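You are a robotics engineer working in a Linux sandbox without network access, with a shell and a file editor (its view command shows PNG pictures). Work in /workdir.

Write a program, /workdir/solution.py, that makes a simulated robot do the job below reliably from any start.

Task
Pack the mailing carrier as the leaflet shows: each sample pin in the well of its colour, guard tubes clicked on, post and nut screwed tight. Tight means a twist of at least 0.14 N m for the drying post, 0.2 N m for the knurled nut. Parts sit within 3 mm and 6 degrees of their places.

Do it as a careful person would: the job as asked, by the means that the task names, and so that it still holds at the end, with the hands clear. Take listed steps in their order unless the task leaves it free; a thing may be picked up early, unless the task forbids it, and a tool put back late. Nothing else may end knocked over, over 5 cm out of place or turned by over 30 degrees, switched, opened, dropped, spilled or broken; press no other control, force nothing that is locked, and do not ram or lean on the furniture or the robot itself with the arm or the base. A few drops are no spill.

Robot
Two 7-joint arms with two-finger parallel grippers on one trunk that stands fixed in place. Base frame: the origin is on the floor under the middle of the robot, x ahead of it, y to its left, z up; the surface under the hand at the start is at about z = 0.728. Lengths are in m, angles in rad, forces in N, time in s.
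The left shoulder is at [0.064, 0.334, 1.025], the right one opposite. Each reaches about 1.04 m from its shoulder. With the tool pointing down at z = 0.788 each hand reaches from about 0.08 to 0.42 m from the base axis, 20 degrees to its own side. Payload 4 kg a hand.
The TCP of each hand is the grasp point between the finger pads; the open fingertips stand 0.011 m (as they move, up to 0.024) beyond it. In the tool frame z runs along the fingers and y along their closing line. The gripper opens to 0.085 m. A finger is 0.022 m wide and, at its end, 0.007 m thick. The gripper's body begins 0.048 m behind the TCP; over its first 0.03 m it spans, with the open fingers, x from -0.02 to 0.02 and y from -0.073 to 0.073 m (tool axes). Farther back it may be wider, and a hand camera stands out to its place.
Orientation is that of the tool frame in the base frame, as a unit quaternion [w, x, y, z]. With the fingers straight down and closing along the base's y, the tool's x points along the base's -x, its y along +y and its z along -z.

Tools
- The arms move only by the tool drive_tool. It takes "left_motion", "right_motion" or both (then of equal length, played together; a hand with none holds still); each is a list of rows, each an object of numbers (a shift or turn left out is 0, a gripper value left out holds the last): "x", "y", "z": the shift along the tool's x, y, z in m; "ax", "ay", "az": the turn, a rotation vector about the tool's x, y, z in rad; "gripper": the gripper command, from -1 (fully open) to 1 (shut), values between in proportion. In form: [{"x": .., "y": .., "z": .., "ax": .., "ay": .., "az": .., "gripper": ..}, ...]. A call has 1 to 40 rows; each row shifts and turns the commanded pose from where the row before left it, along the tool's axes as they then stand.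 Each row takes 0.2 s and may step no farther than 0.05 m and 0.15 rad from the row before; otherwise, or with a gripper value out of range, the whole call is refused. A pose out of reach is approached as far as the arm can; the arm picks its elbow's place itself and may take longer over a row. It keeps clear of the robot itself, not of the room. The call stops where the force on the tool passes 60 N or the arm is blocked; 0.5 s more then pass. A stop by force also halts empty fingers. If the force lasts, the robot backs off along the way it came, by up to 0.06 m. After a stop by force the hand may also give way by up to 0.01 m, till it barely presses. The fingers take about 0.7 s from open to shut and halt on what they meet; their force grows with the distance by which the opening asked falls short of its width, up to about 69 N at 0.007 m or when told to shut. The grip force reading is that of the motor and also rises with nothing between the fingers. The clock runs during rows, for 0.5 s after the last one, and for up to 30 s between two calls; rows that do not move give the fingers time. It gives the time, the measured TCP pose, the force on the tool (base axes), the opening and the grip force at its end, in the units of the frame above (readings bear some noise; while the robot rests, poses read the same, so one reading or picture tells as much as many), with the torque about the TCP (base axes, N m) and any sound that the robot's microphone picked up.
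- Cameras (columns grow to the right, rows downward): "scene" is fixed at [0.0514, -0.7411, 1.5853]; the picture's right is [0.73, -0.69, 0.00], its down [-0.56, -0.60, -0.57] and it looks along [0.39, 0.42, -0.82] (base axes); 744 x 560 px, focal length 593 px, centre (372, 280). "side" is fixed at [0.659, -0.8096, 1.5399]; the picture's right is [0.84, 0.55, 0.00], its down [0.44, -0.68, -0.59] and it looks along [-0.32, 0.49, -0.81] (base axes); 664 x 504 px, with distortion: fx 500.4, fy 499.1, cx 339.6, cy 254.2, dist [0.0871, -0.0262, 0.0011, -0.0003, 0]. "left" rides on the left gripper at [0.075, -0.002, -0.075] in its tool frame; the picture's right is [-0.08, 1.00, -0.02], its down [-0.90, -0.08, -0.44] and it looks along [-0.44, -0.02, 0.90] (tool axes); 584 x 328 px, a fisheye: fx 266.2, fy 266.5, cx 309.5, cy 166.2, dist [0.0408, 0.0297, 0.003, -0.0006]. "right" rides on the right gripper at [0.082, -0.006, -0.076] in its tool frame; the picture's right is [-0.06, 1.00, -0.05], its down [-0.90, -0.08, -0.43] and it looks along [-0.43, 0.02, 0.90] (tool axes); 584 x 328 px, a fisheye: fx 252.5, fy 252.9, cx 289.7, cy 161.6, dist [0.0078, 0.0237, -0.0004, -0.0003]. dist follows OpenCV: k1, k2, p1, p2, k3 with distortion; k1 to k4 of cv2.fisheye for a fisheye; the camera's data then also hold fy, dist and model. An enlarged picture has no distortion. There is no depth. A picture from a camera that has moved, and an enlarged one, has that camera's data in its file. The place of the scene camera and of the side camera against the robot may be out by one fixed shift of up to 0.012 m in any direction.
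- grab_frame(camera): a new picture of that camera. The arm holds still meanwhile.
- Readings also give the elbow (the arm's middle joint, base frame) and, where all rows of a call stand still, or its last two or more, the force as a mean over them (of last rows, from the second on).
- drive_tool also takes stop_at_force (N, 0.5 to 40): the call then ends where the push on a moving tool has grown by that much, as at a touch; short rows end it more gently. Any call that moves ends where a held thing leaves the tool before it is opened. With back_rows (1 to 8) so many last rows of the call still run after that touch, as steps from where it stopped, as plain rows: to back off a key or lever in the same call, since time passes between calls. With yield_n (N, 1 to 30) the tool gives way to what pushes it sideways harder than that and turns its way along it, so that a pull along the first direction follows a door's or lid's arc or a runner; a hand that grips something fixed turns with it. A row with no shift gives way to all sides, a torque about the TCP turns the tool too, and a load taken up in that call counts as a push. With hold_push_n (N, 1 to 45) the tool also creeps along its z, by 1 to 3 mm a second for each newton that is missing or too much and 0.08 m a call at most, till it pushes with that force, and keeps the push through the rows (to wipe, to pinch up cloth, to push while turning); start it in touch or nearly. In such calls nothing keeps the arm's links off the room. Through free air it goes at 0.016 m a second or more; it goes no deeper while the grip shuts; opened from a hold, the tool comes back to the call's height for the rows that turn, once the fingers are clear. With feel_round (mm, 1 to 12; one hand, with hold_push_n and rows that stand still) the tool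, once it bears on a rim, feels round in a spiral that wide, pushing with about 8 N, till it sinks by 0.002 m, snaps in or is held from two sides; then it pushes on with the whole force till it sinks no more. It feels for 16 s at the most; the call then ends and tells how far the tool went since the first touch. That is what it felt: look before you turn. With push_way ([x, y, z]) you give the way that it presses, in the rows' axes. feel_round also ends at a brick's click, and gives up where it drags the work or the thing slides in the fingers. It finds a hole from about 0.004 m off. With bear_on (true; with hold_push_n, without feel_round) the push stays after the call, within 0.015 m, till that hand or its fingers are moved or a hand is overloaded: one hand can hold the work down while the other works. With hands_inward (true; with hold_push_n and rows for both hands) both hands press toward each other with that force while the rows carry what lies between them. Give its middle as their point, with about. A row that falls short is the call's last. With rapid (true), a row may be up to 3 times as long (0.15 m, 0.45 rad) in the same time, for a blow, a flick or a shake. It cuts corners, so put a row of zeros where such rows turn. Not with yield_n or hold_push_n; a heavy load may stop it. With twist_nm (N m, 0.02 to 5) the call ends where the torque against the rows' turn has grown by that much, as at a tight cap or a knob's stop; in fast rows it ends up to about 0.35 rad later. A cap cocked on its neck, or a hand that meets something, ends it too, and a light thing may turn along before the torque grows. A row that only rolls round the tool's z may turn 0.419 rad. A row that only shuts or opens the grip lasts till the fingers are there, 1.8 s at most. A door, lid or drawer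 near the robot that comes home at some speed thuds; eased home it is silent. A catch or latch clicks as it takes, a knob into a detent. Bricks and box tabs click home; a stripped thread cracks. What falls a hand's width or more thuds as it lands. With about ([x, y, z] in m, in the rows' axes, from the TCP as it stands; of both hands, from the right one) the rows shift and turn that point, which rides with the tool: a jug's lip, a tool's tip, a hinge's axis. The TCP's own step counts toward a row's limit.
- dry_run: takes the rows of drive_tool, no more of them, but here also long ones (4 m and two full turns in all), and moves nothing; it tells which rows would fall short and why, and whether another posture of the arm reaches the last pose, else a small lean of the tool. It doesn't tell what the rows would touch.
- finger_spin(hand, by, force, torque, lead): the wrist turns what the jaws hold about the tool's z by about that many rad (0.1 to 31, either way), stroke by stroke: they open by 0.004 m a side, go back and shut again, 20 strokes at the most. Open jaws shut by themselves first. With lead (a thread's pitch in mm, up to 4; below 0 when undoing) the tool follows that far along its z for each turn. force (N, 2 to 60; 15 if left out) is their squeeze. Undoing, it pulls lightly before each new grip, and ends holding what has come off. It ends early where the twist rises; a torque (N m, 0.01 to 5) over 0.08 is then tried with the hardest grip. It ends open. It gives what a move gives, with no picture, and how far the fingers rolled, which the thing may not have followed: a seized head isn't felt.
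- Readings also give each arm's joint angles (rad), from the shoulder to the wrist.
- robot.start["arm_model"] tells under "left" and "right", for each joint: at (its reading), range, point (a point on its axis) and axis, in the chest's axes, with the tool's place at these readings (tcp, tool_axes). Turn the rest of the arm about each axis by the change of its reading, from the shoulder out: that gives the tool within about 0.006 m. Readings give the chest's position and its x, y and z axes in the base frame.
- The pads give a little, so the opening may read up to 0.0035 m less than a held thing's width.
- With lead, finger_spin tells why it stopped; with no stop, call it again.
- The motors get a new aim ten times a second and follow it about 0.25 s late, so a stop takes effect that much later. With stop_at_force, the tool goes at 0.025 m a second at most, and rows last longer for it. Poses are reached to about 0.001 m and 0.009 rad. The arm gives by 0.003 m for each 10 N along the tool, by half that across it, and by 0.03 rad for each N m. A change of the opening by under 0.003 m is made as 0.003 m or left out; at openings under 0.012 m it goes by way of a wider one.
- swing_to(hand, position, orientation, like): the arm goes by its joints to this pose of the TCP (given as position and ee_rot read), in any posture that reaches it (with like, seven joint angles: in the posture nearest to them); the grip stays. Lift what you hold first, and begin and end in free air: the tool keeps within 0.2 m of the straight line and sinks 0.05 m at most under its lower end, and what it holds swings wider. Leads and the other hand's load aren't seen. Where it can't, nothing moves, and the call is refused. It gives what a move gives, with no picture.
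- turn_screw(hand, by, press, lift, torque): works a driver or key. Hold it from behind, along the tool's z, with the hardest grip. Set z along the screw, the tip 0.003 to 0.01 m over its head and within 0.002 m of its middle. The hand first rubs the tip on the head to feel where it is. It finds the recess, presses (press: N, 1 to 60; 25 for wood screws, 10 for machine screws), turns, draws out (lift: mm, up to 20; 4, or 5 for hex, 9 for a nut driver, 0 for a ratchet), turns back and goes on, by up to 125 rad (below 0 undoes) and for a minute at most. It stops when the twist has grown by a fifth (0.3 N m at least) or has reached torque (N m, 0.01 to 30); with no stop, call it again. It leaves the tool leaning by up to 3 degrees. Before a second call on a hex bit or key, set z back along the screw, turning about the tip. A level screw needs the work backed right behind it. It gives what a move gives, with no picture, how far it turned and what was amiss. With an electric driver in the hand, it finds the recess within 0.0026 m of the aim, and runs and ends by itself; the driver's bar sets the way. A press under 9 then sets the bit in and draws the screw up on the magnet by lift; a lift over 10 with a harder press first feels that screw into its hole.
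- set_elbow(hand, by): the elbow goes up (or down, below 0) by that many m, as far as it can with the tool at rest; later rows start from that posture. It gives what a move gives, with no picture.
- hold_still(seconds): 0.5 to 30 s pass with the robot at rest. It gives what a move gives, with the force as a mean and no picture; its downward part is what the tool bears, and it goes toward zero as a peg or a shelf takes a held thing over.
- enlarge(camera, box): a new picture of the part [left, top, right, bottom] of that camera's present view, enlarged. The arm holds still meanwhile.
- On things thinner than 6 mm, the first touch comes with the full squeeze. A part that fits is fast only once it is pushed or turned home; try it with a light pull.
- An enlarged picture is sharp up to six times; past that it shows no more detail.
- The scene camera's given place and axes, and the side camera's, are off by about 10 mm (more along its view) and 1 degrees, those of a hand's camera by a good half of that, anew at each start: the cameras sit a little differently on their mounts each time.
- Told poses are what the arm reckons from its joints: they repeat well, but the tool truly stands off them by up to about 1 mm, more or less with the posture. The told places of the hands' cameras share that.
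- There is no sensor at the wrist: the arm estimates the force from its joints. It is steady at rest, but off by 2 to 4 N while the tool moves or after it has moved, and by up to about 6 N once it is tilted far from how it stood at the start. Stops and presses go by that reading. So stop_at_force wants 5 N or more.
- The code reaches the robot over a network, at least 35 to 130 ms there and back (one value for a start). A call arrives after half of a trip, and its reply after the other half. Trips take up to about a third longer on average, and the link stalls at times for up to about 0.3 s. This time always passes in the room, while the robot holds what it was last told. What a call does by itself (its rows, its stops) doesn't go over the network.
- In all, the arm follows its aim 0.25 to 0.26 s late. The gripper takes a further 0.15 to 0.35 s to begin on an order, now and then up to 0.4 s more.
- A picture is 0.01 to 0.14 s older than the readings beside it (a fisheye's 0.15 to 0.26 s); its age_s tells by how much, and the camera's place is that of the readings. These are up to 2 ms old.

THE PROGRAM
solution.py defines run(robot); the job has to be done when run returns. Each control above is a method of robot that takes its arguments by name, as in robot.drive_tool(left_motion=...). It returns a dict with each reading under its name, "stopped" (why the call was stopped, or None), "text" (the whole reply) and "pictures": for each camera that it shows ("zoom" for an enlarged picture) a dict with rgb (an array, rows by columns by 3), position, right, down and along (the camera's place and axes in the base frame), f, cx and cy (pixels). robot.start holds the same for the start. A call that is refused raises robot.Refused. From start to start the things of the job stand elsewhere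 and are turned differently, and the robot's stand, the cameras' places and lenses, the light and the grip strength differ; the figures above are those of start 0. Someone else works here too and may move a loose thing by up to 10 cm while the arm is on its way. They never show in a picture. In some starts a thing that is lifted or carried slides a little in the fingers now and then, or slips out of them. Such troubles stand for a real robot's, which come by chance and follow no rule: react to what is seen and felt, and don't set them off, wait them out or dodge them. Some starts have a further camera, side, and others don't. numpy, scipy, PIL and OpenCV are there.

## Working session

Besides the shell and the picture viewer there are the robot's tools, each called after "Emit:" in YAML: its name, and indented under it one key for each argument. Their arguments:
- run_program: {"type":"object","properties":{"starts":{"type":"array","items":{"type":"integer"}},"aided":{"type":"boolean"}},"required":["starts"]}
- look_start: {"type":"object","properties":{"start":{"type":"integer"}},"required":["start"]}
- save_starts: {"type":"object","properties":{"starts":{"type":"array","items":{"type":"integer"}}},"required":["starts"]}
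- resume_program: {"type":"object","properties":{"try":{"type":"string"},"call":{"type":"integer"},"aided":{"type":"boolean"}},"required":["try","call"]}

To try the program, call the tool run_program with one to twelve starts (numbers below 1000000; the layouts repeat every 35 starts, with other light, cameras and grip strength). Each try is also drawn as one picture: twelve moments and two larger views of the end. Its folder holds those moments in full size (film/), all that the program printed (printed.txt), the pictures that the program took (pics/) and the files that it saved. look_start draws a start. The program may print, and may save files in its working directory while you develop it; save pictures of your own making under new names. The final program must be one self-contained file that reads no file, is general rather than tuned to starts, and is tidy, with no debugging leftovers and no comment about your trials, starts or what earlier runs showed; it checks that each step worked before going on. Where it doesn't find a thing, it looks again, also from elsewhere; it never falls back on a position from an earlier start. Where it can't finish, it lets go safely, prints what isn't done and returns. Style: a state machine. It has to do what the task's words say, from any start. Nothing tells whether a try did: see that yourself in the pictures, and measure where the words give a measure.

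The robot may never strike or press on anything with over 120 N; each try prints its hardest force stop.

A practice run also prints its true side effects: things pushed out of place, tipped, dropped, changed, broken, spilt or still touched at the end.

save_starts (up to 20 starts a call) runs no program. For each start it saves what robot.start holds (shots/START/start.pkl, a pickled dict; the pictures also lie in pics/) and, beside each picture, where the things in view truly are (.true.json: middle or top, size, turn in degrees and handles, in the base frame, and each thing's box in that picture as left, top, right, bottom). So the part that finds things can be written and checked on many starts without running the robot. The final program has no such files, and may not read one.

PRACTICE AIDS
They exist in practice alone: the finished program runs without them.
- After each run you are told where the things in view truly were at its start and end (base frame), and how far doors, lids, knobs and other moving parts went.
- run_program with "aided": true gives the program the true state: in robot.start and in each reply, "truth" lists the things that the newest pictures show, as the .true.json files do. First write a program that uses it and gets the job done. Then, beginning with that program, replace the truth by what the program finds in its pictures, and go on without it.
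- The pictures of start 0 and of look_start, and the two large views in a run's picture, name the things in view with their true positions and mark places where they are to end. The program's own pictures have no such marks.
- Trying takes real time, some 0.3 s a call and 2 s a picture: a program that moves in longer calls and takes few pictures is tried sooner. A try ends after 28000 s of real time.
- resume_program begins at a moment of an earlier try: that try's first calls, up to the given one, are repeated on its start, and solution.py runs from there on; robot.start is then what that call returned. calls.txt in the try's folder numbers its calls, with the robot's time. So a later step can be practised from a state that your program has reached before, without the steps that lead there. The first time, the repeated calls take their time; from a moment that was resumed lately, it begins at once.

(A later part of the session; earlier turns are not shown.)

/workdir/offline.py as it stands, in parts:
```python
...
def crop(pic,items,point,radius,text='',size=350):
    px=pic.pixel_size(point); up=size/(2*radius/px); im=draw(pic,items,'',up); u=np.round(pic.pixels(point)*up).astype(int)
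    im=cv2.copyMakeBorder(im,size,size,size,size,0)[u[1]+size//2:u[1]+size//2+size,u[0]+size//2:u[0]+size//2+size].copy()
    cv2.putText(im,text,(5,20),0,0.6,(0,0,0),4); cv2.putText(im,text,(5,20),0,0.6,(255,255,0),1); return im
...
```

Emit:
run_program:
  starts: [1001,1004,1007,1010,1013,1016,1019,1022,1025,1028,1031,1034]

```text
start 1001: the program ran to its end; ended at 2204 s after 1283 calls; force stops 0; side effects: none; picture: runs/037_start1001/film.png
truly, at the start (base frame, m): carrier base middle [0.599, -0.071, 0.736], turned -41.0 degrees; red sample pin middle [0.68, -0.152, 0.743], turned -20.0 degrees; yellow sample pin middle [0.471, -0.104, 0.743], turned 172.0 degrees; green sample pin middle [0.436, -0.16, 0.743], turned -112.0 degrees; blue sample pin middle [0.717, -0.207, 0.743], turned -86.0 degrees; orange sample pin middle [0.512, -0.268, 0.743], turned 116.0 degrees; purple sample pin middle [0.397, 0.1, 0.743], turned -122.0 degrees; carrier cover middle [0.863, -0.203, 0.767], turned -59.0 degrees; sealing washer middle [0.318, 0.051, 0.724], turned -8.0 degrees; guard tube middle [0.704, 0.019, 0.731], turned 119.0 degrees; guard tube middle [0.534, -0.195, 0.731], turned -177.0 degrees; guard tube middle [0.726, -0.29, 0.741], turned 23.0 degrees; guard tube middle [0.749, -0.156, 0.731], turned 128.0 degrees; guard tube middle [0.558, -0.214, 0.731], turned -175.0 degrees; guard tube middle [0.661, -0.352, 0.741], turned -152.0 degrees; drying post middle [0.531, 0.075, 0.789], turned -9.0 degrees
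truly, at the end (base frame, m): carrier base middle [0.604, -0.071, 0.736], turned -44.0 degrees; red sample pin middle [0.561, -0.084, 0.763], turned 18.0 degrees; yellow sample pin middle [0.594, -0.115, 0.763], turned 30.0 degrees; green sample pin middle [0.636, -0.102, 0.763], turned -94.0 degrees; blue sample pin middle [0.647, -0.058, 0.763], turned -109.0 degrees; orange sample pin middle [0.615, -0.028, 0.763], turned 153.0 degrees; purple sample pin middle [0.571, -0.041, 0.763], turned 156.0 degrees; carrier cover middle [0.604, -0.072, 0.782], turned -41.0 degrees; sealing washer middle [0.604, -0.071, 0.832], turned -50.0 degrees; guard tube middle [0.571, -0.041, 0.777], turned 92.0 degrees; guard tube middle [0.636, -0.102, 0.777], turned -23.0 degrees; guard tube middle [0.647, -0.058, 0.777], turned -88.0 degrees; guard tube middle [0.561, -0.084, 0.777], turned 39.0 degrees; guard tube middle [0.615, -0.028, 0.777], turned -23.0 degrees; guard tube middle [0.594, -0.115, 0.777], turned -143.0 degrees; drying post middle [0.604, -0.071, 0.794], turned 1.0 degrees
take: the fingers did not get round the tube
take: the fingers did not get round the tube
take: the tube has shifted
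the post is tightened to 0.20 N m or more
insert: the washer does not go onto its seat
the nut is tightened to 0.36 N m or more
the carrier is packed

start 1004: the program ran to its end; ended at 2102 s after 1242 calls; force stops 0; side effects: none; picture: runs/037_start1004/film.png
truly, at the start (base frame, m): carrier base middle [0.522, -0.254, 0.745], turned -4.0 degrees; red sample pin middle [0.379, -0.259, 0.751], turned 118.0 degrees; yellow sample pin middle [0.47, -0.003, 0.751], turned 127.0 degrees; green sample pin middle [0.642, -0.191, 0.751], turned 103.0 degrees; blue sample pin middle [0.421, -0.309, 0.751], turned 60.0 degrees; orange sample pin middle [0.346, -0.147, 0.751], turned 177.0 degrees; purple sample pin middle [0.387, -0.025, 0.751], turned -47.0 degrees; carrier cover middle [0.618, -0.445, 0.776], turned 3.0 degrees; sealing washer middle [0.593, 0.015, 0.732], turned -149.0 degrees; guard tube middle [0.438, -0.603, 0.75], turned -50.0 degrees; guard tube middle [0.36, -0.462, 0.739], turned -83.0 degrees; guard tube middle [0.536, -0.619, 0.739], turned -178.0 degrees; guard tube middle [0.538, -0.458, 0.739], turned 18.0 degrees; guard tube middle [0.557, -0.55, 0.739], turned 162.0 degrees; guard tube middle [0.451, -0.457, 0.75], turned -12.0 degrees; drying post middle [0.633, -0.091, 0.8], turned -133.0 degrees
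truly, at the end (base frame, m): carrier base middle [0.524, -0.254, 0.745], turned -13.0 degrees; red sample pin middle [0.492, -0.289, 0.773], turned 89.0 degrees; yellow sample pin middle [0.538, -0.3, 0.773], turned 59.0 degrees; green sample pin middle [0.57, -0.265, 0.773], turned 114.0 degrees; blue sample pin middle [0.556, -0.22, 0.773], turned 72.0 degrees; orange sample pin middle [0.51, -0.209, 0.773], turned 89.0 degrees; purple sample pin middle [0.478, -0.244, 0.773], turned 65.0 degrees; carrier cover middle [0.524, -0.255, 0.792], turned 21.0 degrees; sealing washer middle [0.524, -0.255, 0.845], turned -130.0 degrees; guard tube middle [0.51, -0.209, 0.788], turned -85.0 degrees; guard tube middle [0.57, -0.265, 0.788], turned 114.0 degrees; guard tube middle [0.556, -0.22, 0.788], turned -167.0 degrees; guard tube middle [0.478, -0.244, 0.788], turned -42.0 degrees; guard tube middle [0.538, -0.3, 0.788], turned -87.0 degrees; guard tube middle [0.492, -0.289, 0.788], turned 28.0 degrees; drying post middle [0.524, -0.254, 0.806], turned -60.0 degrees
take: the tube has shifted
the post is tightened to 0.22 N m or more
the nut is tightened to 0.38 N m or more
the carrier is packed

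start 1007: the program ran to its end; ended at 2014 s after 1172 calls; force stops 0; side effects: none; picture: runs/037_start1007/film.png
truly, at the start (base frame, m): carrier base middle [0.554, 0.013, 0.744], turned 88.0 degrees; red sample pin middle [0.427, -0.034, 0.751], turned 62.0 degrees; yellow sample pin middle [0.628, 0.285, 0.751], turned -171.0 degrees; green sample pin middle [0.377, 0.107, 0.751], turned -166.0 degrees; blue sample pin middle [0.385, 0.156, 0.751], turned 59.0 degrees; orange sample pin middle [0.669, 0.108, 0.751], turned 161.0 degrees; purple sample pin middle [0.496, 0.29, 0.751], turned 100.0 degrees; carrier cover middle [0.65, -0.219, 0.776], turned -150.0 degrees; sealing washer middle [0.681, -0.039, 0.732], turned 166.0 degrees; guard tube middle [0.532, -0.284, 0.749], turned -43.0 degrees; guard tube middle [0.423, -0.289, 0.739], turned 106.0 degrees; guard tube middle [0.503, -0.22, 0.749], turned -77.0 degrees; guard tube middle [0.42, 0.038, 0.739], turned -107.0 degrees; guard tube middle [0.448, -0.117, 0.749], turned 25.0 degrees; guard tube middle [0.668, 0.008, 0.739], turned -29.0 degrees; drying post middle [0.673, 0.198, 0.799], turned -102.0 degrees
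truly, at the end (base frame, m): carrier base middle [0.557, 0.013, 0.744], turned 84.0 degrees; red sample pin middle [0.595, -0.014, 0.772], turned 19.0 degrees; yellow sample pin middle [0.599, 0.032, 0.772], turned 6.0 degrees; green sample pin middle [0.562, 0.059, 0.772], turned -109.0 degrees; blue sample pin middle [0.52, 0.04, 0.772], turned -165.0 degrees; orange sample pin middle [0.515, -0.006, 0.772], turned -163.0 degrees; purple sample pin middle [0.553, -0.034, 0.772], turned 116.0 degrees; carrier cover middle [0.557, 0.012, 0.791], turned -131.0 degrees; sealing washer middle [0.557, 0.012, 0.843], turned 164.0 degrees; guard tube middle [0.515, -0.006, 0.786], turned -24.0 degrees; guard tube middle [0.553, -0.034, 0.786], turned 123.0 degrees; guard tube middle [0.562, 0.059, 0.786], turned -137.0 degrees; guard tube middle [0.599, 0.032, 0.786], turned -172.0 degrees; guard tube middle [0.595, -0.014, 0.786], turned 171.0 degrees; guard tube middle [0.52, 0.04, 0.786], turned 147.0 degrees; drying post middle [0.557, 0.013, 0.804], turned 81.0 degrees
the post is tightened to 0.27 N m or more
the nut is tightened to 0.41 N m or more
the carrier is packed

start 1010: the program ran to its end; ended at 2288 s after 1364 calls; force stops 0; side effects: none; picture: runs/037_start1010/film.png
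truly, at the start (base frame, m): carrier base middle [0.615, 0.122, 0.742], turned -49.0 degrees; red sample pin middle [0.479, 0.388, 0.748], turned -150.0 degrees; yellow sample pin middle [0.44, 0.048, 0.748], turned 12.0 degrees; green sample pin middle [0.411, 0.337, 0.748], turned -83.0 degrees; blue sample pin middle [0.622, 0.284, 0.748], turned 37.0 degrees; orange sample pin middle [0.571, 0.355, 0.748], turned 177.0 degrees; purple sample pin middle [0.684, 0.022, 0.748], turned -14.0 degrees; carrier cover middle [0.893, -0.061, 0.772], turned -132.0 degrees; sealing washer middle [0.344, 0.218, 0.73], turned 137.0 degrees; guard tube middle [0.379, 0.08, 0.737], turned 48.0 degrees; guard tube middle [0.776, 0.175, 0.737], turned -18.0 degrees; guard tube middle [0.604, -0.078, 0.746], turned -49.0 degrees; guard tube middle [0.535, 0.022, 0.737], turned 56.0 degrees; guard tube middle [0.818, 0.045, 0.737], turned 152.0 degrees; guard tube middle [0.506, -0.074, 0.737], turned 33.0 degrees; drying post middle [0.507, 0.262, 0.794], turned -129.0 degrees
truly, at the end (base frame, m): carrier base middle [0.63, 0.123, 0.742], turned -71.0 degrees; red sample pin middle [0.587, 0.131, 0.768], turned 169.0 degrees; yellow sample pin middle [0.601, 0.089, 0.768], turned 10.0 degrees; green sample pin middle [0.645, 0.081, 0.768], turned -44.0 degrees; blue sample pin middle [0.674, 0.115, 0.768], turned -4.0 degrees; orange sample pin middle [0.659, 0.156, 0.768], turned -125.0 degrees; purple sample pin middle [0.615, 0.165, 0.768], turned -36.0 degrees; carrier cover middle [0.631, 0.122, 0.787], turned -54.0 degrees; sealing washer middle [0.63, 0.123, 0.837], turned 153.0 degrees; guard tube middle [0.615, 0.165, 0.782], turned 147.0 degrees; guard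 tube middle [0.587, 0.131, 0.782], turned -109.0 degrees; guard tube middle [0.674, 0.115, 0.782], turned -169.0 degrees; guard tube middle [0.601, 0.089, 0.782], turned 174.0 degrees; guard tube middle [0.645, 0.081, 0.782], turned -29.0 degrees; guard tube middle [0.659, 0.156, 0.782], turned -129.0 degrees; drying post middle [0.63, 0.123, 0.799], turned 26.0 degrees
the post is tightened to 0.26 N m or more
the nut is tightened to 0.41 N m or more
the carrier is packed

start 1013: the program ran to its end; ended at 1832 s after 1185 calls; force stops 0; side effects: none; picture: runs/037_start1013/film.png
truly, at the start (base frame, m): carrier base middle [0.585, -0.081, 0.753], turned -37.0 degrees; red sample pin middle [0.637, 0.079, 0.76], turned -179.0 degrees; yellow sample pin middle [0.555, 0.012, 0.76], turned -42.0 degrees; green sample pin middle [0.504, -0.023, 0.76], turned 29.0 degrees; blue sample pin middle [0.505, -0.214, 0.76], turned 58.0 degrees; orange sample pin middle [0.313, -0.035, 0.76], turned 4.0 degrees; purple sample pin middle [0.521, -0.161, 0.76], turned 26.0 degrees; carrier cover middle [0.786, -0.184, 0.784], turned -37.0 degrees; sealing washer middle [0.374, -0.146, 0.741], turned 144.0 degrees; guard tube middle [0.638, -0.46, 0.748], turned -140.0 degrees; guard tube middle [0.713, -0.478, 0.748], turned -103.0 degrees; guard tube middle [0.651, -0.173, 0.748], turned -148.0 degrees; guard tube middle [0.745, -0.338, 0.753], turned 4.0 degrees; guard tube middle [0.592, -0.394, 0.748], turned 50.0 degrees; guard tube middle [0.373, -0.103, 0.748], turned 93.0 degrees; drying post middle [0.511, 0.115, 0.806], turned 104.0 degrees
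truly, at the end (base frame, m): carrier base middle [0.587, -0.081, 0.753], turned -37.0 degrees; red sample pin middle [0.546, -0.098, 0.78], turned -99.0 degrees; yellow sample pin middle [0.581, -0.125, 0.78], turned 16.0 degrees; green sample pin middle [0.623, -0.108, 0.78], turned 88.0 degrees; blue sample pin middle [0.628, -0.064, 0.78], turned 37.0 degrees; orange sample pin middle [0.593, -0.036, 0.78], turned 4.0 degrees; purple sample pin middle [0.552, -0.054, 0.78], turned 6.0 degrees; carrier cover middle [0.587, -0.081, 0.799], turned -19.0 degrees; sealing washer middle [0.588, -0.081, 0.849], turned 143.0 degrees; guard tube middle [0.552, -0.054, 0.794], turned -141.0 degrees; guard tube middle [0.546, -0.098, 0.794], turned 175.0 degrees; guard tube middle [0.628, -0.064, 0.794], turned -88.0 degrees; guard tube middle [0.593, -0.036, 0.794], turned 167.0 degrees; guard tube middle [0.581, -0.125, 0.794], turned -111.0 degrees; guard tube middle [0.623, -0.108, 0.794], turned -27.0 degrees; drying post middle [0.587, -0.081, 0.811], turned -52.0 degrees
the post is tightened to 0.21 N m or more
the nut is tightened to 0.36 N m or more
the carrier is packed

start 1016: the program ran to its end; ended at 1996 s after 1247 calls; force stops 0; side effects: none; picture: runs/037_start1016/film.png
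truly, at the start (base frame, m): carrier base middle [0.604, -0.101, 0.756], turned -65.0 degrees; red sample pin middle [0.338, -0.096, 0.762], turned -59.0 degrees; yellow sample pin middle [0.67, 0.009, 0.762], turned -48.0 degrees; green sample pin middle [0.325, 0.021, 0.762], turned -89.0 degrees; blue sample pin middle [0.464, -0.158, 0.762], turned -134.0 degrees; orange sample pin middle [0.433, -0.195, 0.762], turned -78.0 degrees; purple sample pin middle [0.586, 0.176, 0.762], turned 83.0 degrees; carrier cover middle [0.847, -0.259, 0.788], turned 47.0 degrees; sealing washer middle [0.713, -0.036, 0.743], turned -152.0 degrees; guard tube middle [0.493, -0.287, 0.751], turned 72.0 degrees; guard tube middle [0.565, -0.22, 0.751], turned 4.0 degrees; guard tube middle [0.766, -0.17, 0.751], turned 25.0 degrees; guard tube middle [0.756, -0.36, 0.76], turned -116.0 degrees; guard tube middle [0.602, -0.301, 0.76], turned 116.0 degrees; guard tube middle [0.615, -0.405, 0.751], turned 110.0 degrees; drying post middle [0.506, 0.079, 0.812], turned 92.0 degrees
truly, at the end (base frame, m): carrier base middle [0.607, -0.1, 0.756], turned -74.0 degrees; red sample pin middle [0.562, -0.088, 0.784], turned -29.0 degrees; yellow sample pin middle [0.574, -0.133, 0.784], turned -18.0 degrees; green sample pin middle [0.62, -0.145, 0.784], turned 162.0 degrees; blue sample pin middle [0.653, -0.111, 0.784], turned -144.0 degrees; orange sample pin middle [0.64, -0.065, 0.784], turned -167.0 degrees; purple sample pin middle [0.594, -0.054, 0.784], turned 73.0 degrees; carrier cover middle [0.608, -0.1, 0.803], turned 65.0 degrees; sealing washer middle [0.608, -0.1, 0.857], turned -154.0 degrees; guard tube middle [0.594, -0.054, 0.799], turned 150.0 degrees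; guard tube middle [0.653, -0.111, 0.799], turned 173.0 degrees; guard tube middle [0.64, -0.065, 0.799], turned -84.0 degrees; guard tube middle [0.562, -0.088, 0.799], turned 81.0 degrees; guard tube middle [0.62, -0.145, 0.799], turned 167.0 degrees; guard tube middle [0.574, -0.133, 0.799], turned -140.0 degrees; drying post middle [0.607, -0.1, 0.817], turned -150.0 degrees
take: the tube has shifted
the post is tightened to 0.40 N m or more
the nut is tightened to 0.31 N m or more
the carrier is packed

start 1019: the program ran to its end; ended at 2058 s after 1348 calls; force stops 0; side effects: none; picture: runs/037_start1019/film.png
truly, at the start (base frame, m): carrier base middle [0.563, -0.004, 0.75], turned -53.0 degrees; red sample pin middle [0.459, 0.224, 0.756], turned 89.0 degrees; yellow sample pin middle [0.528, -0.15, 0.756], turned 145.0 degrees; green sample pin middle [0.685, 0.076, 0.756], turned -18.0 degrees; blue sample pin middle [0.298, 0.001, 0.756], turned -92.0 degrees; orange sample pin middle [0.47, -0.099, 0.756], turned 46.0 degrees; purple sample pin middle [0.588, 0.199, 0.756], turned -159.0 degrees; carrier cover middle [0.836, -0.185, 0.781], turned -169.0 degrees; sealing washer middle [0.372, -0.016, 0.738], turned -38.0 degrees; guard tube middle [0.754, -0.04, 0.745], turned -151.0 degrees; guard tube middle [0.65, -0.188, 0.756], turned 48.0 degrees; guard tube middle [0.752, -0.292, 0.756], turned 174.0 degrees; guard tube middle [0.396, -0.143, 0.745], turned -162.0 degrees; guard tube middle [0.559, -0.199, 0.745], turned 20.0 degrees; guard tube middle [0.624, -0.369, 0.745], turned -68.0 degrees; drying post middle [0.531, 0.143, 0.804], turned -120.0 degrees
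truly, at the end (base frame, m): carrier base middle [0.567, -0.006, 0.75], turned -66.0 degrees; red sample pin middle [0.522, -0.002, 0.777], turned 17.0 degrees; yellow sample pin middle [0.541, -0.043, 0.777], turned -108.0 degrees; green sample pin middle [0.586, -0.047, 0.777], turned -49.0 degrees; blue sample pin middle [0.612, -0.01, 0.777], turned -102.0 degrees; orange sample pin middle [0.593, 0.031, 0.777], turned -24.0 degrees; purple sample pin middle [0.548, 0.035, 0.777], turned 150.0 degrees; carrier cover middle [0.567, -0.007, 0.796], turned -151.0 degrees; sealing washer middle [0.568, -0.007, 0.847], turned 3.0 degrees; guard tube middle [0.612, -0.01, 0.792], turned 77.0 degrees; guard tube middle [0.522, -0.002, 0.792], turned 84.0 degrees; guard tube middle [0.593, 0.031, 0.792], turned -139.0 degrees; guard tube middle [0.586, -0.047, 0.792], turned 46.0 degrees; guard tube middle [0.548, 0.035, 0.792], turned 155.0 degrees; guard tube middle [0.541, -0.043, 0.792], turned -100.0 degrees; drying post middle [0.567, -0.006, 0.809], turned 85.0 degrees
the post is tightened to 0.37 N m or more
carry: stopped in row 4 (right hand): the held thing left the tool; the commanded pose is now the measured one
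the nut is tightened to 0.36 N m or more
the carrier is packed

start 1022: the program ran to its end; ended at 1801 s after 1143 calls; force stops 0; side effects: none; picture: runs/037_start1022/film.png
truly, at the start (base frame, m): carrier base middle [0.615, 0.014, 0.741], turned -26.0 degrees; red sample pin middle [0.738, 0.034, 0.747], turned 9.0 degrees; yellow sample pin middle [0.37, -0.021, 0.747], turned -6.0 degrees; green sample pin middle [0.513, -0.074, 0.747], turned 55.0 degrees; blue sample pin middle [0.33, 0.121, 0.747], turned 16.0 degrees; orange sample pin middle [0.43, 0.216, 0.747], turned 167.0 degrees; purple sample pin middle [0.546, -0.232, 0.747], turned 76.0 degrees; carrier cover middle [0.788, -0.101, 0.771], turned -27.0 degrees; sealing washer middle [0.277, 0.074, 0.728], turned -42.0 degrees; guard tube middle [0.498, -0.007, 0.735], turned -6.0 degrees; guard tube middle [0.619, -0.162, 0.746], turned 91.0 degrees; guard tube middle [0.509, -0.181, 0.735], turned 87.0 degrees; guard tube middle [0.652, -0.364, 0.735], turned -111.0 degrees; guard tube middle [0.578, -0.112, 0.735], turned -133.0 degrees; guard tube middle [0.443, -0.142, 0.735], turned 135.0 degrees; drying post middle [0.573, 0.185, 0.793], turned 63.0 degrees
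truly, at the end (base frame, m): carrier base middle [0.618, 0.013, 0.741], turned -30.0 degrees; red sample pin middle [0.579, -0.01, 0.767], turned 6.0 degrees; yellow sample pin middle [0.618, -0.032, 0.767], turned 50.0 degrees; green sample pin middle [0.657, -0.009, 0.767], turned 72.0 degrees; blue sample pin middle [0.656, 0.036, 0.767], turned -48.0 degrees; orange sample pin middle [0.617, 0.058, 0.767], turned 84.0 degrees; purple sample pin middle [0.579, 0.035, 0.767], turned 112.0 degrees; carrier cover middle [0.618, 0.012, 0.785], turned -8.0 degrees; sealing washer middle [0.618, 0.012, 0.836], turned -143.0 degrees; guard tube middle [0.657, -0.009, 0.781], turned -170.0 degrees; guard tube middle [0.656, 0.036, 0.781], turned -54.0 degrees; guard tube middle [0.618, -0.032, 0.781], turned -117.0 degrees; guard tube middle [0.579, -0.01, 0.781], turned -174.0 degrees; guard tube middle [0.579, 0.035, 0.781], turned -97.0 degrees; guard tube middle [0.617, 0.058, 0.781], turned -168.0 degrees; drying post middle [0.618, 0.013, 0.798], turned 102.0 degrees
the post is tightened to 0.20 N m or more
the nut is tightened to 0.38 N m or more
the carrier is packed

start 1025: the program ran to its end; ended at 2158 s after 1372 calls; force stops 0; side effects: none; picture: runs/037_start1025/film.png
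truly, at the start (base frame, m): carrier base middle [0.492, -0.029, 0.745], turned -65.0 degrees; red sample pin middle [0.452, 0.274, 0.751], turned 2.0 degrees; yellow sample pin middle [0.27, 0.183, 0.751], turned -29.0 degrees; green sample pin middle [0.345, 0.047, 0.751], turned -56.0 degrees; blue sample pin middle [0.474, 0.143, 0.757], turned 69.0 degrees; orange sample pin middle [0.521, 0.257, 0.751], turned 116.0 degrees; purple sample pin middle [0.591, 0.234, 0.751], turned 74.0 degrees; carrier cover middle [0.557, -0.271, 0.775], turned -6.0 degrees; sealing washer middle [0.249, 0.085, 0.733], turned 104.0 degrees; guard tube middle [0.296, -0.246, 0.751], turned 157.0 degrees; guard tube middle [0.266, -0.1, 0.74], turned -40.0 degrees; guard tube middle [0.403, -0.157, 0.751], turned -13.0 degrees; guard tube middle [0.288, 0.069, 0.74], turned -165.0 degrees; guard tube middle [0.34, -0.002, 0.74], turned 88.0 degrees; guard tube middle [0.229, -0.33, 0.74], turned -161.0 degrees; drying post middle [0.538, 0.152, 0.798], turned 174.0 degrees
truly, at the end (base frame, m): carrier base middle [0.493, -0.03, 0.745], turned -66.0 degrees; red sample pin middle [0.448, -0.025, 0.772], turned -158.0 degrees; yellow sample pin middle [0.466, -0.066, 0.772], turned -150.0 degrees; green sample pin middle [0.511, -0.071, 0.772], turned -96.0 degrees; blue sample pin middle [0.537, -0.034, 0.772], turned 71.0 degrees; orange sample pin middle [0.519, 0.007, 0.772], turned -1.0 degrees; purple sample pin middle [0.474, 0.011, 0.772], turned -6.0 degrees; carrier cover middle [0.493, -0.03, 0.79], turned 32.0 degrees; sealing washer middle [0.493, -0.03, 0.841], turned 62.0 degrees; guard tube middle [0.474, 0.011, 0.786], turned -164.0 degrees; guard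 tube middle [0.519, 0.007, 0.786], turned 140.0 degrees; guard tube middle [0.466, -0.066, 0.786], turned 177.0 degrees; guard tube middle [0.537, -0.034, 0.786], turned -127.0 degrees; guard tube middle [0.448, -0.025, 0.786], turned -52.0 degrees; guard tube middle [0.511, -0.071, 0.786], turned -142.0 degrees; drying post middle [0.493, -0.03, 0.803], turned 19.0 degrees
the post is tightened to 0.29 N m or more
the nut is tightened to 0.30 N m or more
the carrier is packed

start 1028: the program ran to its end; ended at 2420 s after 1397 calls; force stops 0; side effects: none; picture: runs/037_start1028/film.png
truly, at the start (base frame, m): carrier base middle [0.633, 0.05, 0.756], turned 137.0 degrees; red sample pin middle [0.678, 0.208, 0.763], turned 84.0 degrees; yellow sample pin middle [0.515, 0.28, 0.763], turned -7.0 degrees; green sample pin middle [0.368, 0.148, 0.763], turned 82.0 degrees; blue sample pin middle [0.828, 0.109, 0.763], turned -30.0 degrees; orange sample pin middle [0.45, 0.011, 0.763], turned -176.0 degrees; purple sample pin middle [0.706, 0.166, 0.763], turned 30.0 degrees; carrier cover middle [0.812, -0.065, 0.788], turned -57.0 degrees; sealing washer middle [0.423, 0.051, 0.744], turned 24.0 degrees; guard tube middle [0.533, 0.006, 0.751], turned 57.0 degrees; guard tube middle [0.884, -0.15, 0.751], turned 178.0 degrees; guard tube middle [0.518, -0.087, 0.751], turned 143.0 degrees; guard tube middle [0.57, -0.116, 0.751], turned -35.0 degrees; guard tube middle [0.682, -0.203, 0.761], turned -90.0 degrees; guard tube middle [0.704, -0.304, 0.751], turned 177.0 degrees; drying post middle [0.622, 0.257, 0.812], turned 160.0 degrees
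truly, at the end (base frame, m): carrier base middle [0.64, 0.045, 0.756], turned 122.0 degrees; red sample pin middle [0.687, 0.046, 0.784], turned 30.0 degrees; yellow sample pin middle [0.662, 0.086, 0.784], turned -101.0 degrees; green sample pin middle [0.615, 0.085, 0.784], turned 88.0 degrees; blue sample pin middle [0.593, 0.043, 0.784], turned -65.0 degrees; orange sample pin middle [0.618, 0.003, 0.784], turned -151.0 degrees; purple sample pin middle [0.665, 0.004, 0.784], turned 55.0 degrees; carrier cover middle [0.641, 0.044, 0.804], turned -20.0 degrees; sealing washer middle [0.64, 0.044, 0.857], turned 20.0 degrees; guard tube middle [0.615, 0.085, 0.799], turned 163.0 degrees; guard tube middle [0.593, 0.043, 0.799], turned 69.0 degrees; guard tube middle [0.665, 0.004, 0.799], turned -154.0 degrees; guard tube middle [0.687, 0.046, 0.799], turned 131.0 degrees; guard tube middle [0.662, 0.086, 0.799], turned -65.0 degrees; guard tube middle [0.618, 0.003, 0.799], turned -98.0 degrees; drying post middle [0.64, 0.045, 0.817], turned -35.0 degrees
take: the tube has shifted
the post is tightened to 0.27 N m or more
the nut is tightened to 0.39 N m or more
the carrier is packed

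start 1031: the program ran to its end; ended at 2407 s after 1399 calls; force stops 0; side effects: none; picture: runs/037_start1031/film.png
truly, at the start (base frame, m): carrier base middle [0.589, 0.135, 0.743], turned -46.0 degrees; red sample pin middle [0.453, 0.073, 0.749], turned -70.0 degrees; yellow sample pin middle [0.429, -0.041, 0.749], turned 158.0 degrees; green sample pin middle [0.271, 0.144, 0.749], turned -175.0 degrees; blue sample pin middle [0.486, 0.03, 0.749], turned -73.0 degrees; orange sample pin middle [0.539, -0.002, 0.749], turned -45.0 degrees; purple sample pin middle [0.577, 0.294, 0.749], turned -108.0 degrees; carrier cover middle [0.733, -0.007, 0.774], turned -55.0 degrees; sealing washer middle [0.366, 0.056, 0.73], turned 135.0 degrees; guard tube middle [0.395, 0.032, 0.738], turned 5.0 degrees; guard tube middle [0.786, -0.133, 0.738], turned 13.0 degrees; guard tube middle [0.602, -0.211, 0.738], turned 92.0 degrees; guard tube middle [0.499, -0.134, 0.738], turned -161.0 degrees; guard tube middle [0.732, 0.114, 0.738], turned 20.0 degrees; guard tube middle [0.706, -0.238, 0.743], turned -73.0 degrees; drying post middle [0.497, 0.279, 0.797], turned -84.0 degrees
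truly, at the end (base frame, m): carrier base middle [0.592, 0.135, 0.743], turned -50.0 degrees; red sample pin middle [0.547, 0.126, 0.77], turned -73.0 degrees; yellow sample pin middle [0.576, 0.091, 0.77], turned 154.0 degrees; green sample pin middle [0.622, 0.1, 0.77], turned -100.0 degrees; blue sample pin middle [0.637, 0.143, 0.77], turned -76.0 degrees; orange sample pin middle [0.607, 0.178, 0.77], turned 11.0 degrees; purple sample pin middle [0.562, 0.17, 0.77], turned -71.0 degrees; carrier cover middle [0.592, 0.136, 0.789], turned -55.0 degrees; sealing washer middle [0.592, 0.135, 0.842], turned -125.0 degrees; guard tube middle [0.576, 0.091, 0.785], turned -77.0 degrees; guard tube middle [0.562, 0.17, 0.785], turned -55.0 degrees; guard tube middle [0.607, 0.178, 0.785], turned -122.0 degrees; guard tube middle [0.637, 0.143, 0.785], turned -85.0 degrees; guard tube middle [0.547, 0.126, 0.785], turned -113.0 degrees; guard tube middle [0.622, 0.1, 0.785], turned -71.0 degrees; drying post middle [0.592, 0.135, 0.803], turned 134.0 degrees
take: the tube has shifted
the post is tightened to 0.38 N m or more
the nut is tightened to 0.35 N m or more
the carrier is packed

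start 1034: the program ran to its end; ended at 1974 s after 1204 calls; force stops 0; side effects: none; picture: runs/037_start1034/film.png
truly, at the start (base frame, m): carrier base middle [0.653, -0.005, 0.738], turned -85.0 degrees; red sample pin middle [0.613, 0.312, 0.744], turned 139.0 degrees; yellow sample pin middle [0.526, 0.305, 0.744], turned 90.0 degrees; green sample pin middle [0.423, 0.155, 0.744], turned -142.0 degrees; blue sample pin middle [0.375, 0.237, 0.744], turned 161.0 degrees; orange sample pin middle [0.424, -0.031, 0.744], turned 25.0 degrees; purple sample pin middle [0.62, 0.117, 0.744], turned -11.0 degrees; carrier cover middle [0.663, -0.245, 0.769], turned -80.0 degrees; sealing washer middle [0.403, 0.025, 0.726], turned -104.0 degrees; guard tube middle [0.453, -0.242, 0.743], turned -175.0 degrees; guard tube middle [0.497, -0.1, 0.743], turned 78.0 degrees; guard tube middle [0.503, -0.218, 0.743], turned -74.0 degrees; guard tube middle [0.383, -0.109, 0.733], turned 114.0 degrees; guard tube middle [0.41, -0.29, 0.733], turned -2.0 degrees; guard tube middle [0.455, 0.024, 0.733], turned 162.0 degrees; drying post middle [0.665, 0.239, 0.792], turned -8.0 degrees
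truly, at the end (base frame, m): carrier base middle [0.657, -0.008, 0.738], turned -92.0 degrees; red sample pin middle [0.618, 0.016, 0.765], turned -7.0 degrees; yellow sample pin middle [0.617, -0.03, 0.765], turned 3.0 degrees; green sample pin middle [0.656, -0.054, 0.765], turned -149.0 degrees; blue sample pin middle [0.697, -0.032, 0.765], turned 115.0 degrees; orange sample pin middle [0.698, 0.014, 0.765], turned 79.0 degrees; purple sample pin middle [0.658, 0.038, 0.765], turned 23.0 degrees; carrier cover middle [0.658, -0.008, 0.784], turned -62.0 degrees; sealing washer middle [0.657, -0.008, 0.837], turned -46.0 degrees; guard tube middle [0.617, -0.03, 0.78], turned -170.0 degrees; guard tube middle [0.618, 0.016, 0.78], turned 163.0 degrees; guard tube middle [0.698, 0.014, 0.78], turned -173.0 degrees; guard tube middle [0.656, -0.054, 0.78], turned 127.0 degrees; guard tube middle [0.658, 0.038, 0.78], turned 171.0 degrees; guard tube middle [0.697, -0.032, 0.78], turned 134.0 degrees; drying post middle [0.657, -0.008, 0.798], turned 136.0 degrees
carry: stopped in row 8 (left hand): the held thing left the tool; the commanded pose is now the measured one
the post is tightened to 0.28 N m or more
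the nut is tightened to 0.30 N m or more
the carrier is packed
```

```bash
cd /workdir && md5sum solution.py runs/037_start1001/solution.py && python3 - <<'E'
import glob
from PIL import Image, ImageDraw
runs=sorted(glob.glob('runs/037_start*')); print(sorted(glob.glob(runs[0]+'/film/*'))[-4:])
sheet=Image.new('RGB',(4*480,3*362))
for i,r in enumerate(runs):
    f=[x for x in sorted(glob.glob(r+'/film/*')) if 'end' not in x.split('/')[-1]][-1]
    im=Image.open(f).convert('RGB'); w,h=im.size
    im=im.crop((int(w*.17),int(h*.12),int(w*.83),int(h*.78))).resize((480,362)); ImageDraw.Draw(im).text((6,4),r[-4:],fill=(255,255,0))
    sheet.paste(im,(i%4*480,i//4*362))
sheet.save('tmp/ends_037.png')
E
```

```text
7ccc2a92a1fc0d475f2a76d7c8d07ba4  solution.py
7ccc2a92a1fc0d475f2a76d7c8d07ba4  runs/037_start1001/solution.py
['runs/037_start1001/film/08_1111s.png', 'runs/037_start1001/film/09_1525s.png', 'runs/037_start1001/film/10_1875s.png', 'runs/037_start1001/film/11_2204s.png']
```

View /workdir/tmp/ends_037.png

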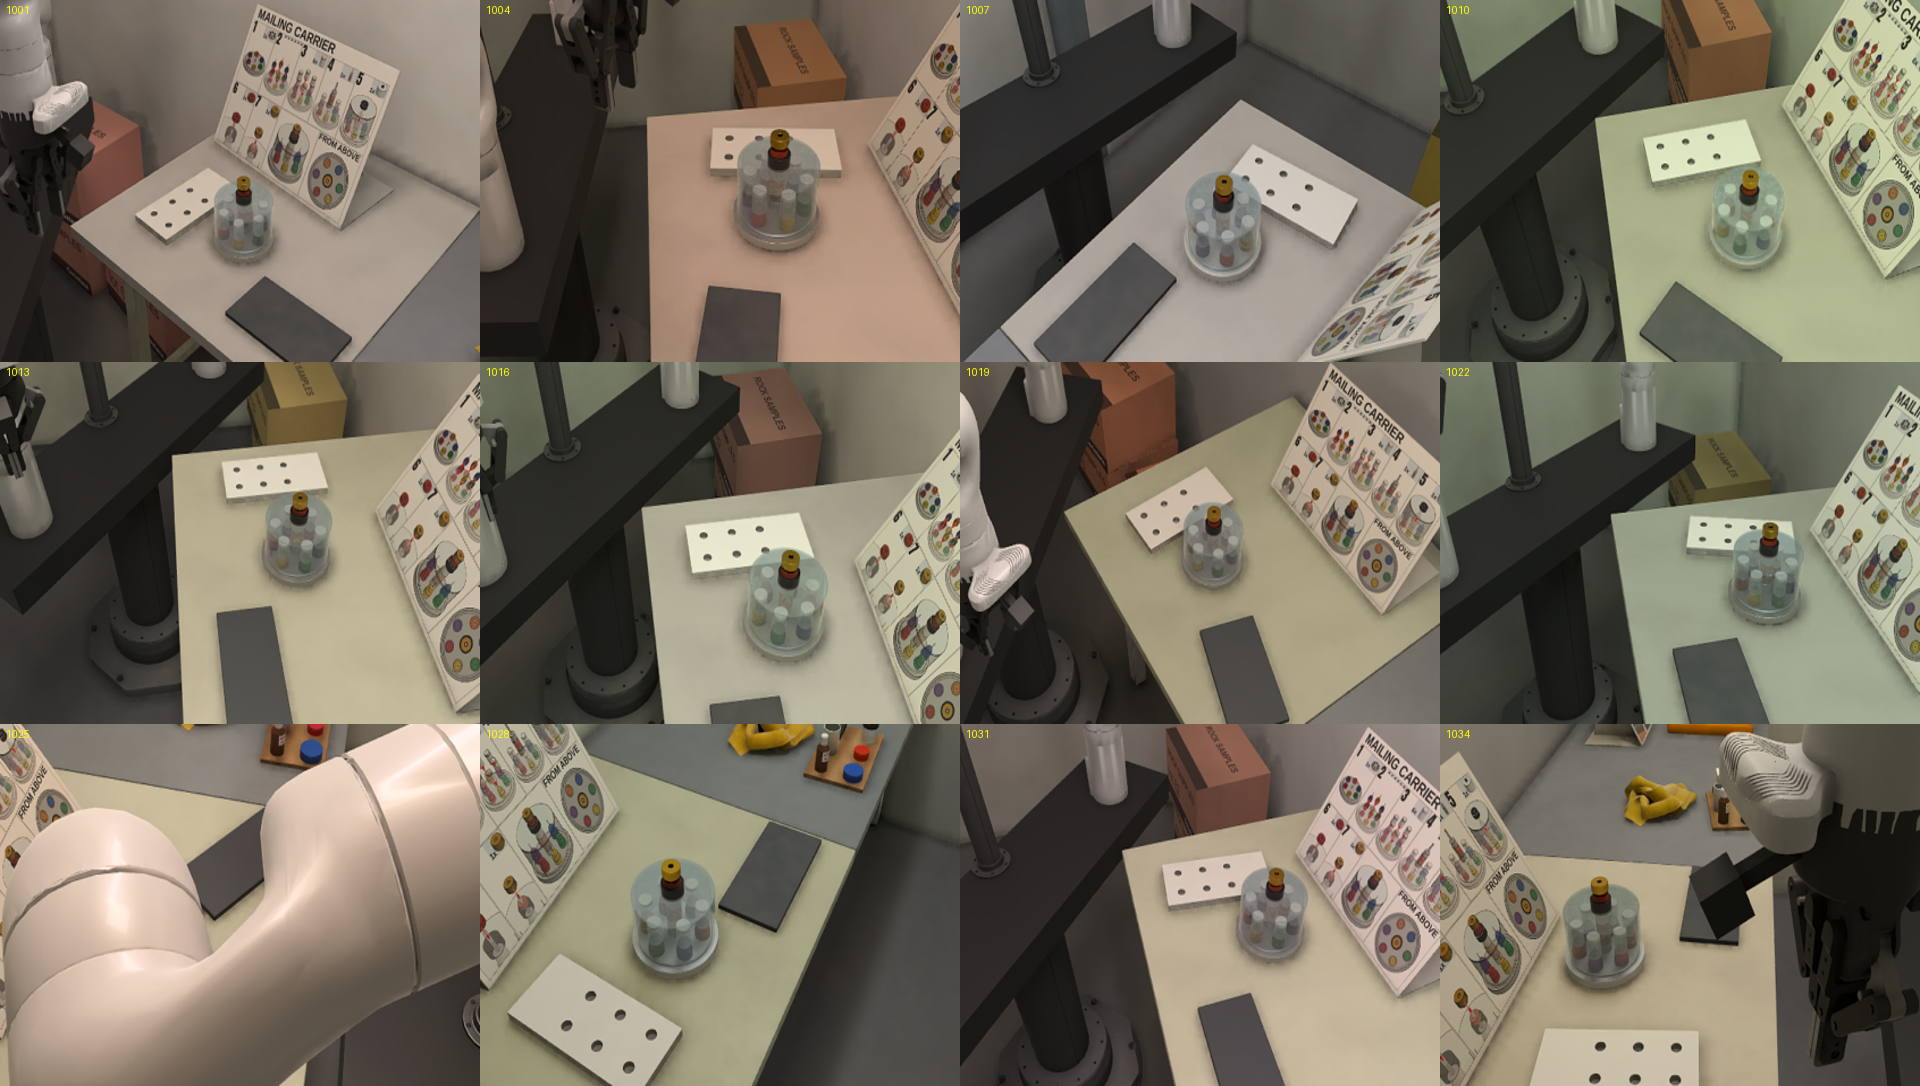

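```bash
cd /workdir && f=$(ls runs/037_start1025/pics/*_zoom.png | sort -V | tail -1) && echo $f && cp $f tmp/end_1025.png && md5sum solution.py runs/037_start1025/solution.py
```

```text
runs/037_start1025/pics/1441_zoom.png
7ccc2a92a1fc0d475f2a76d7c8d07ba4  solution.py
7ccc2a92a1fc0d475f2a76d7c8d07ba4  runs/037_start1025/solution.py
```

View /workdir/tmp/end_1025.png

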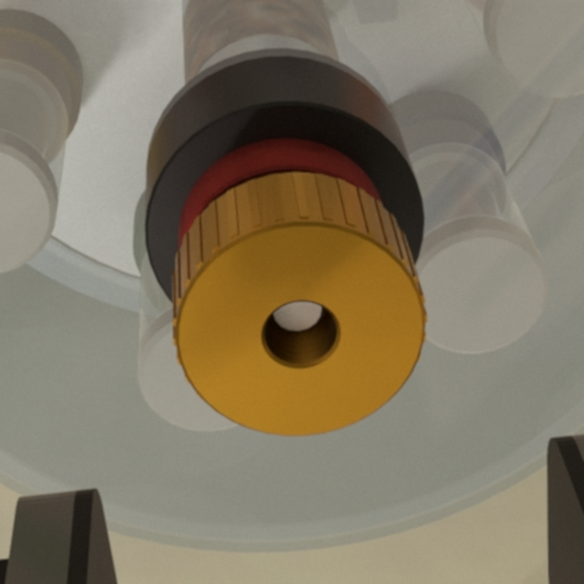

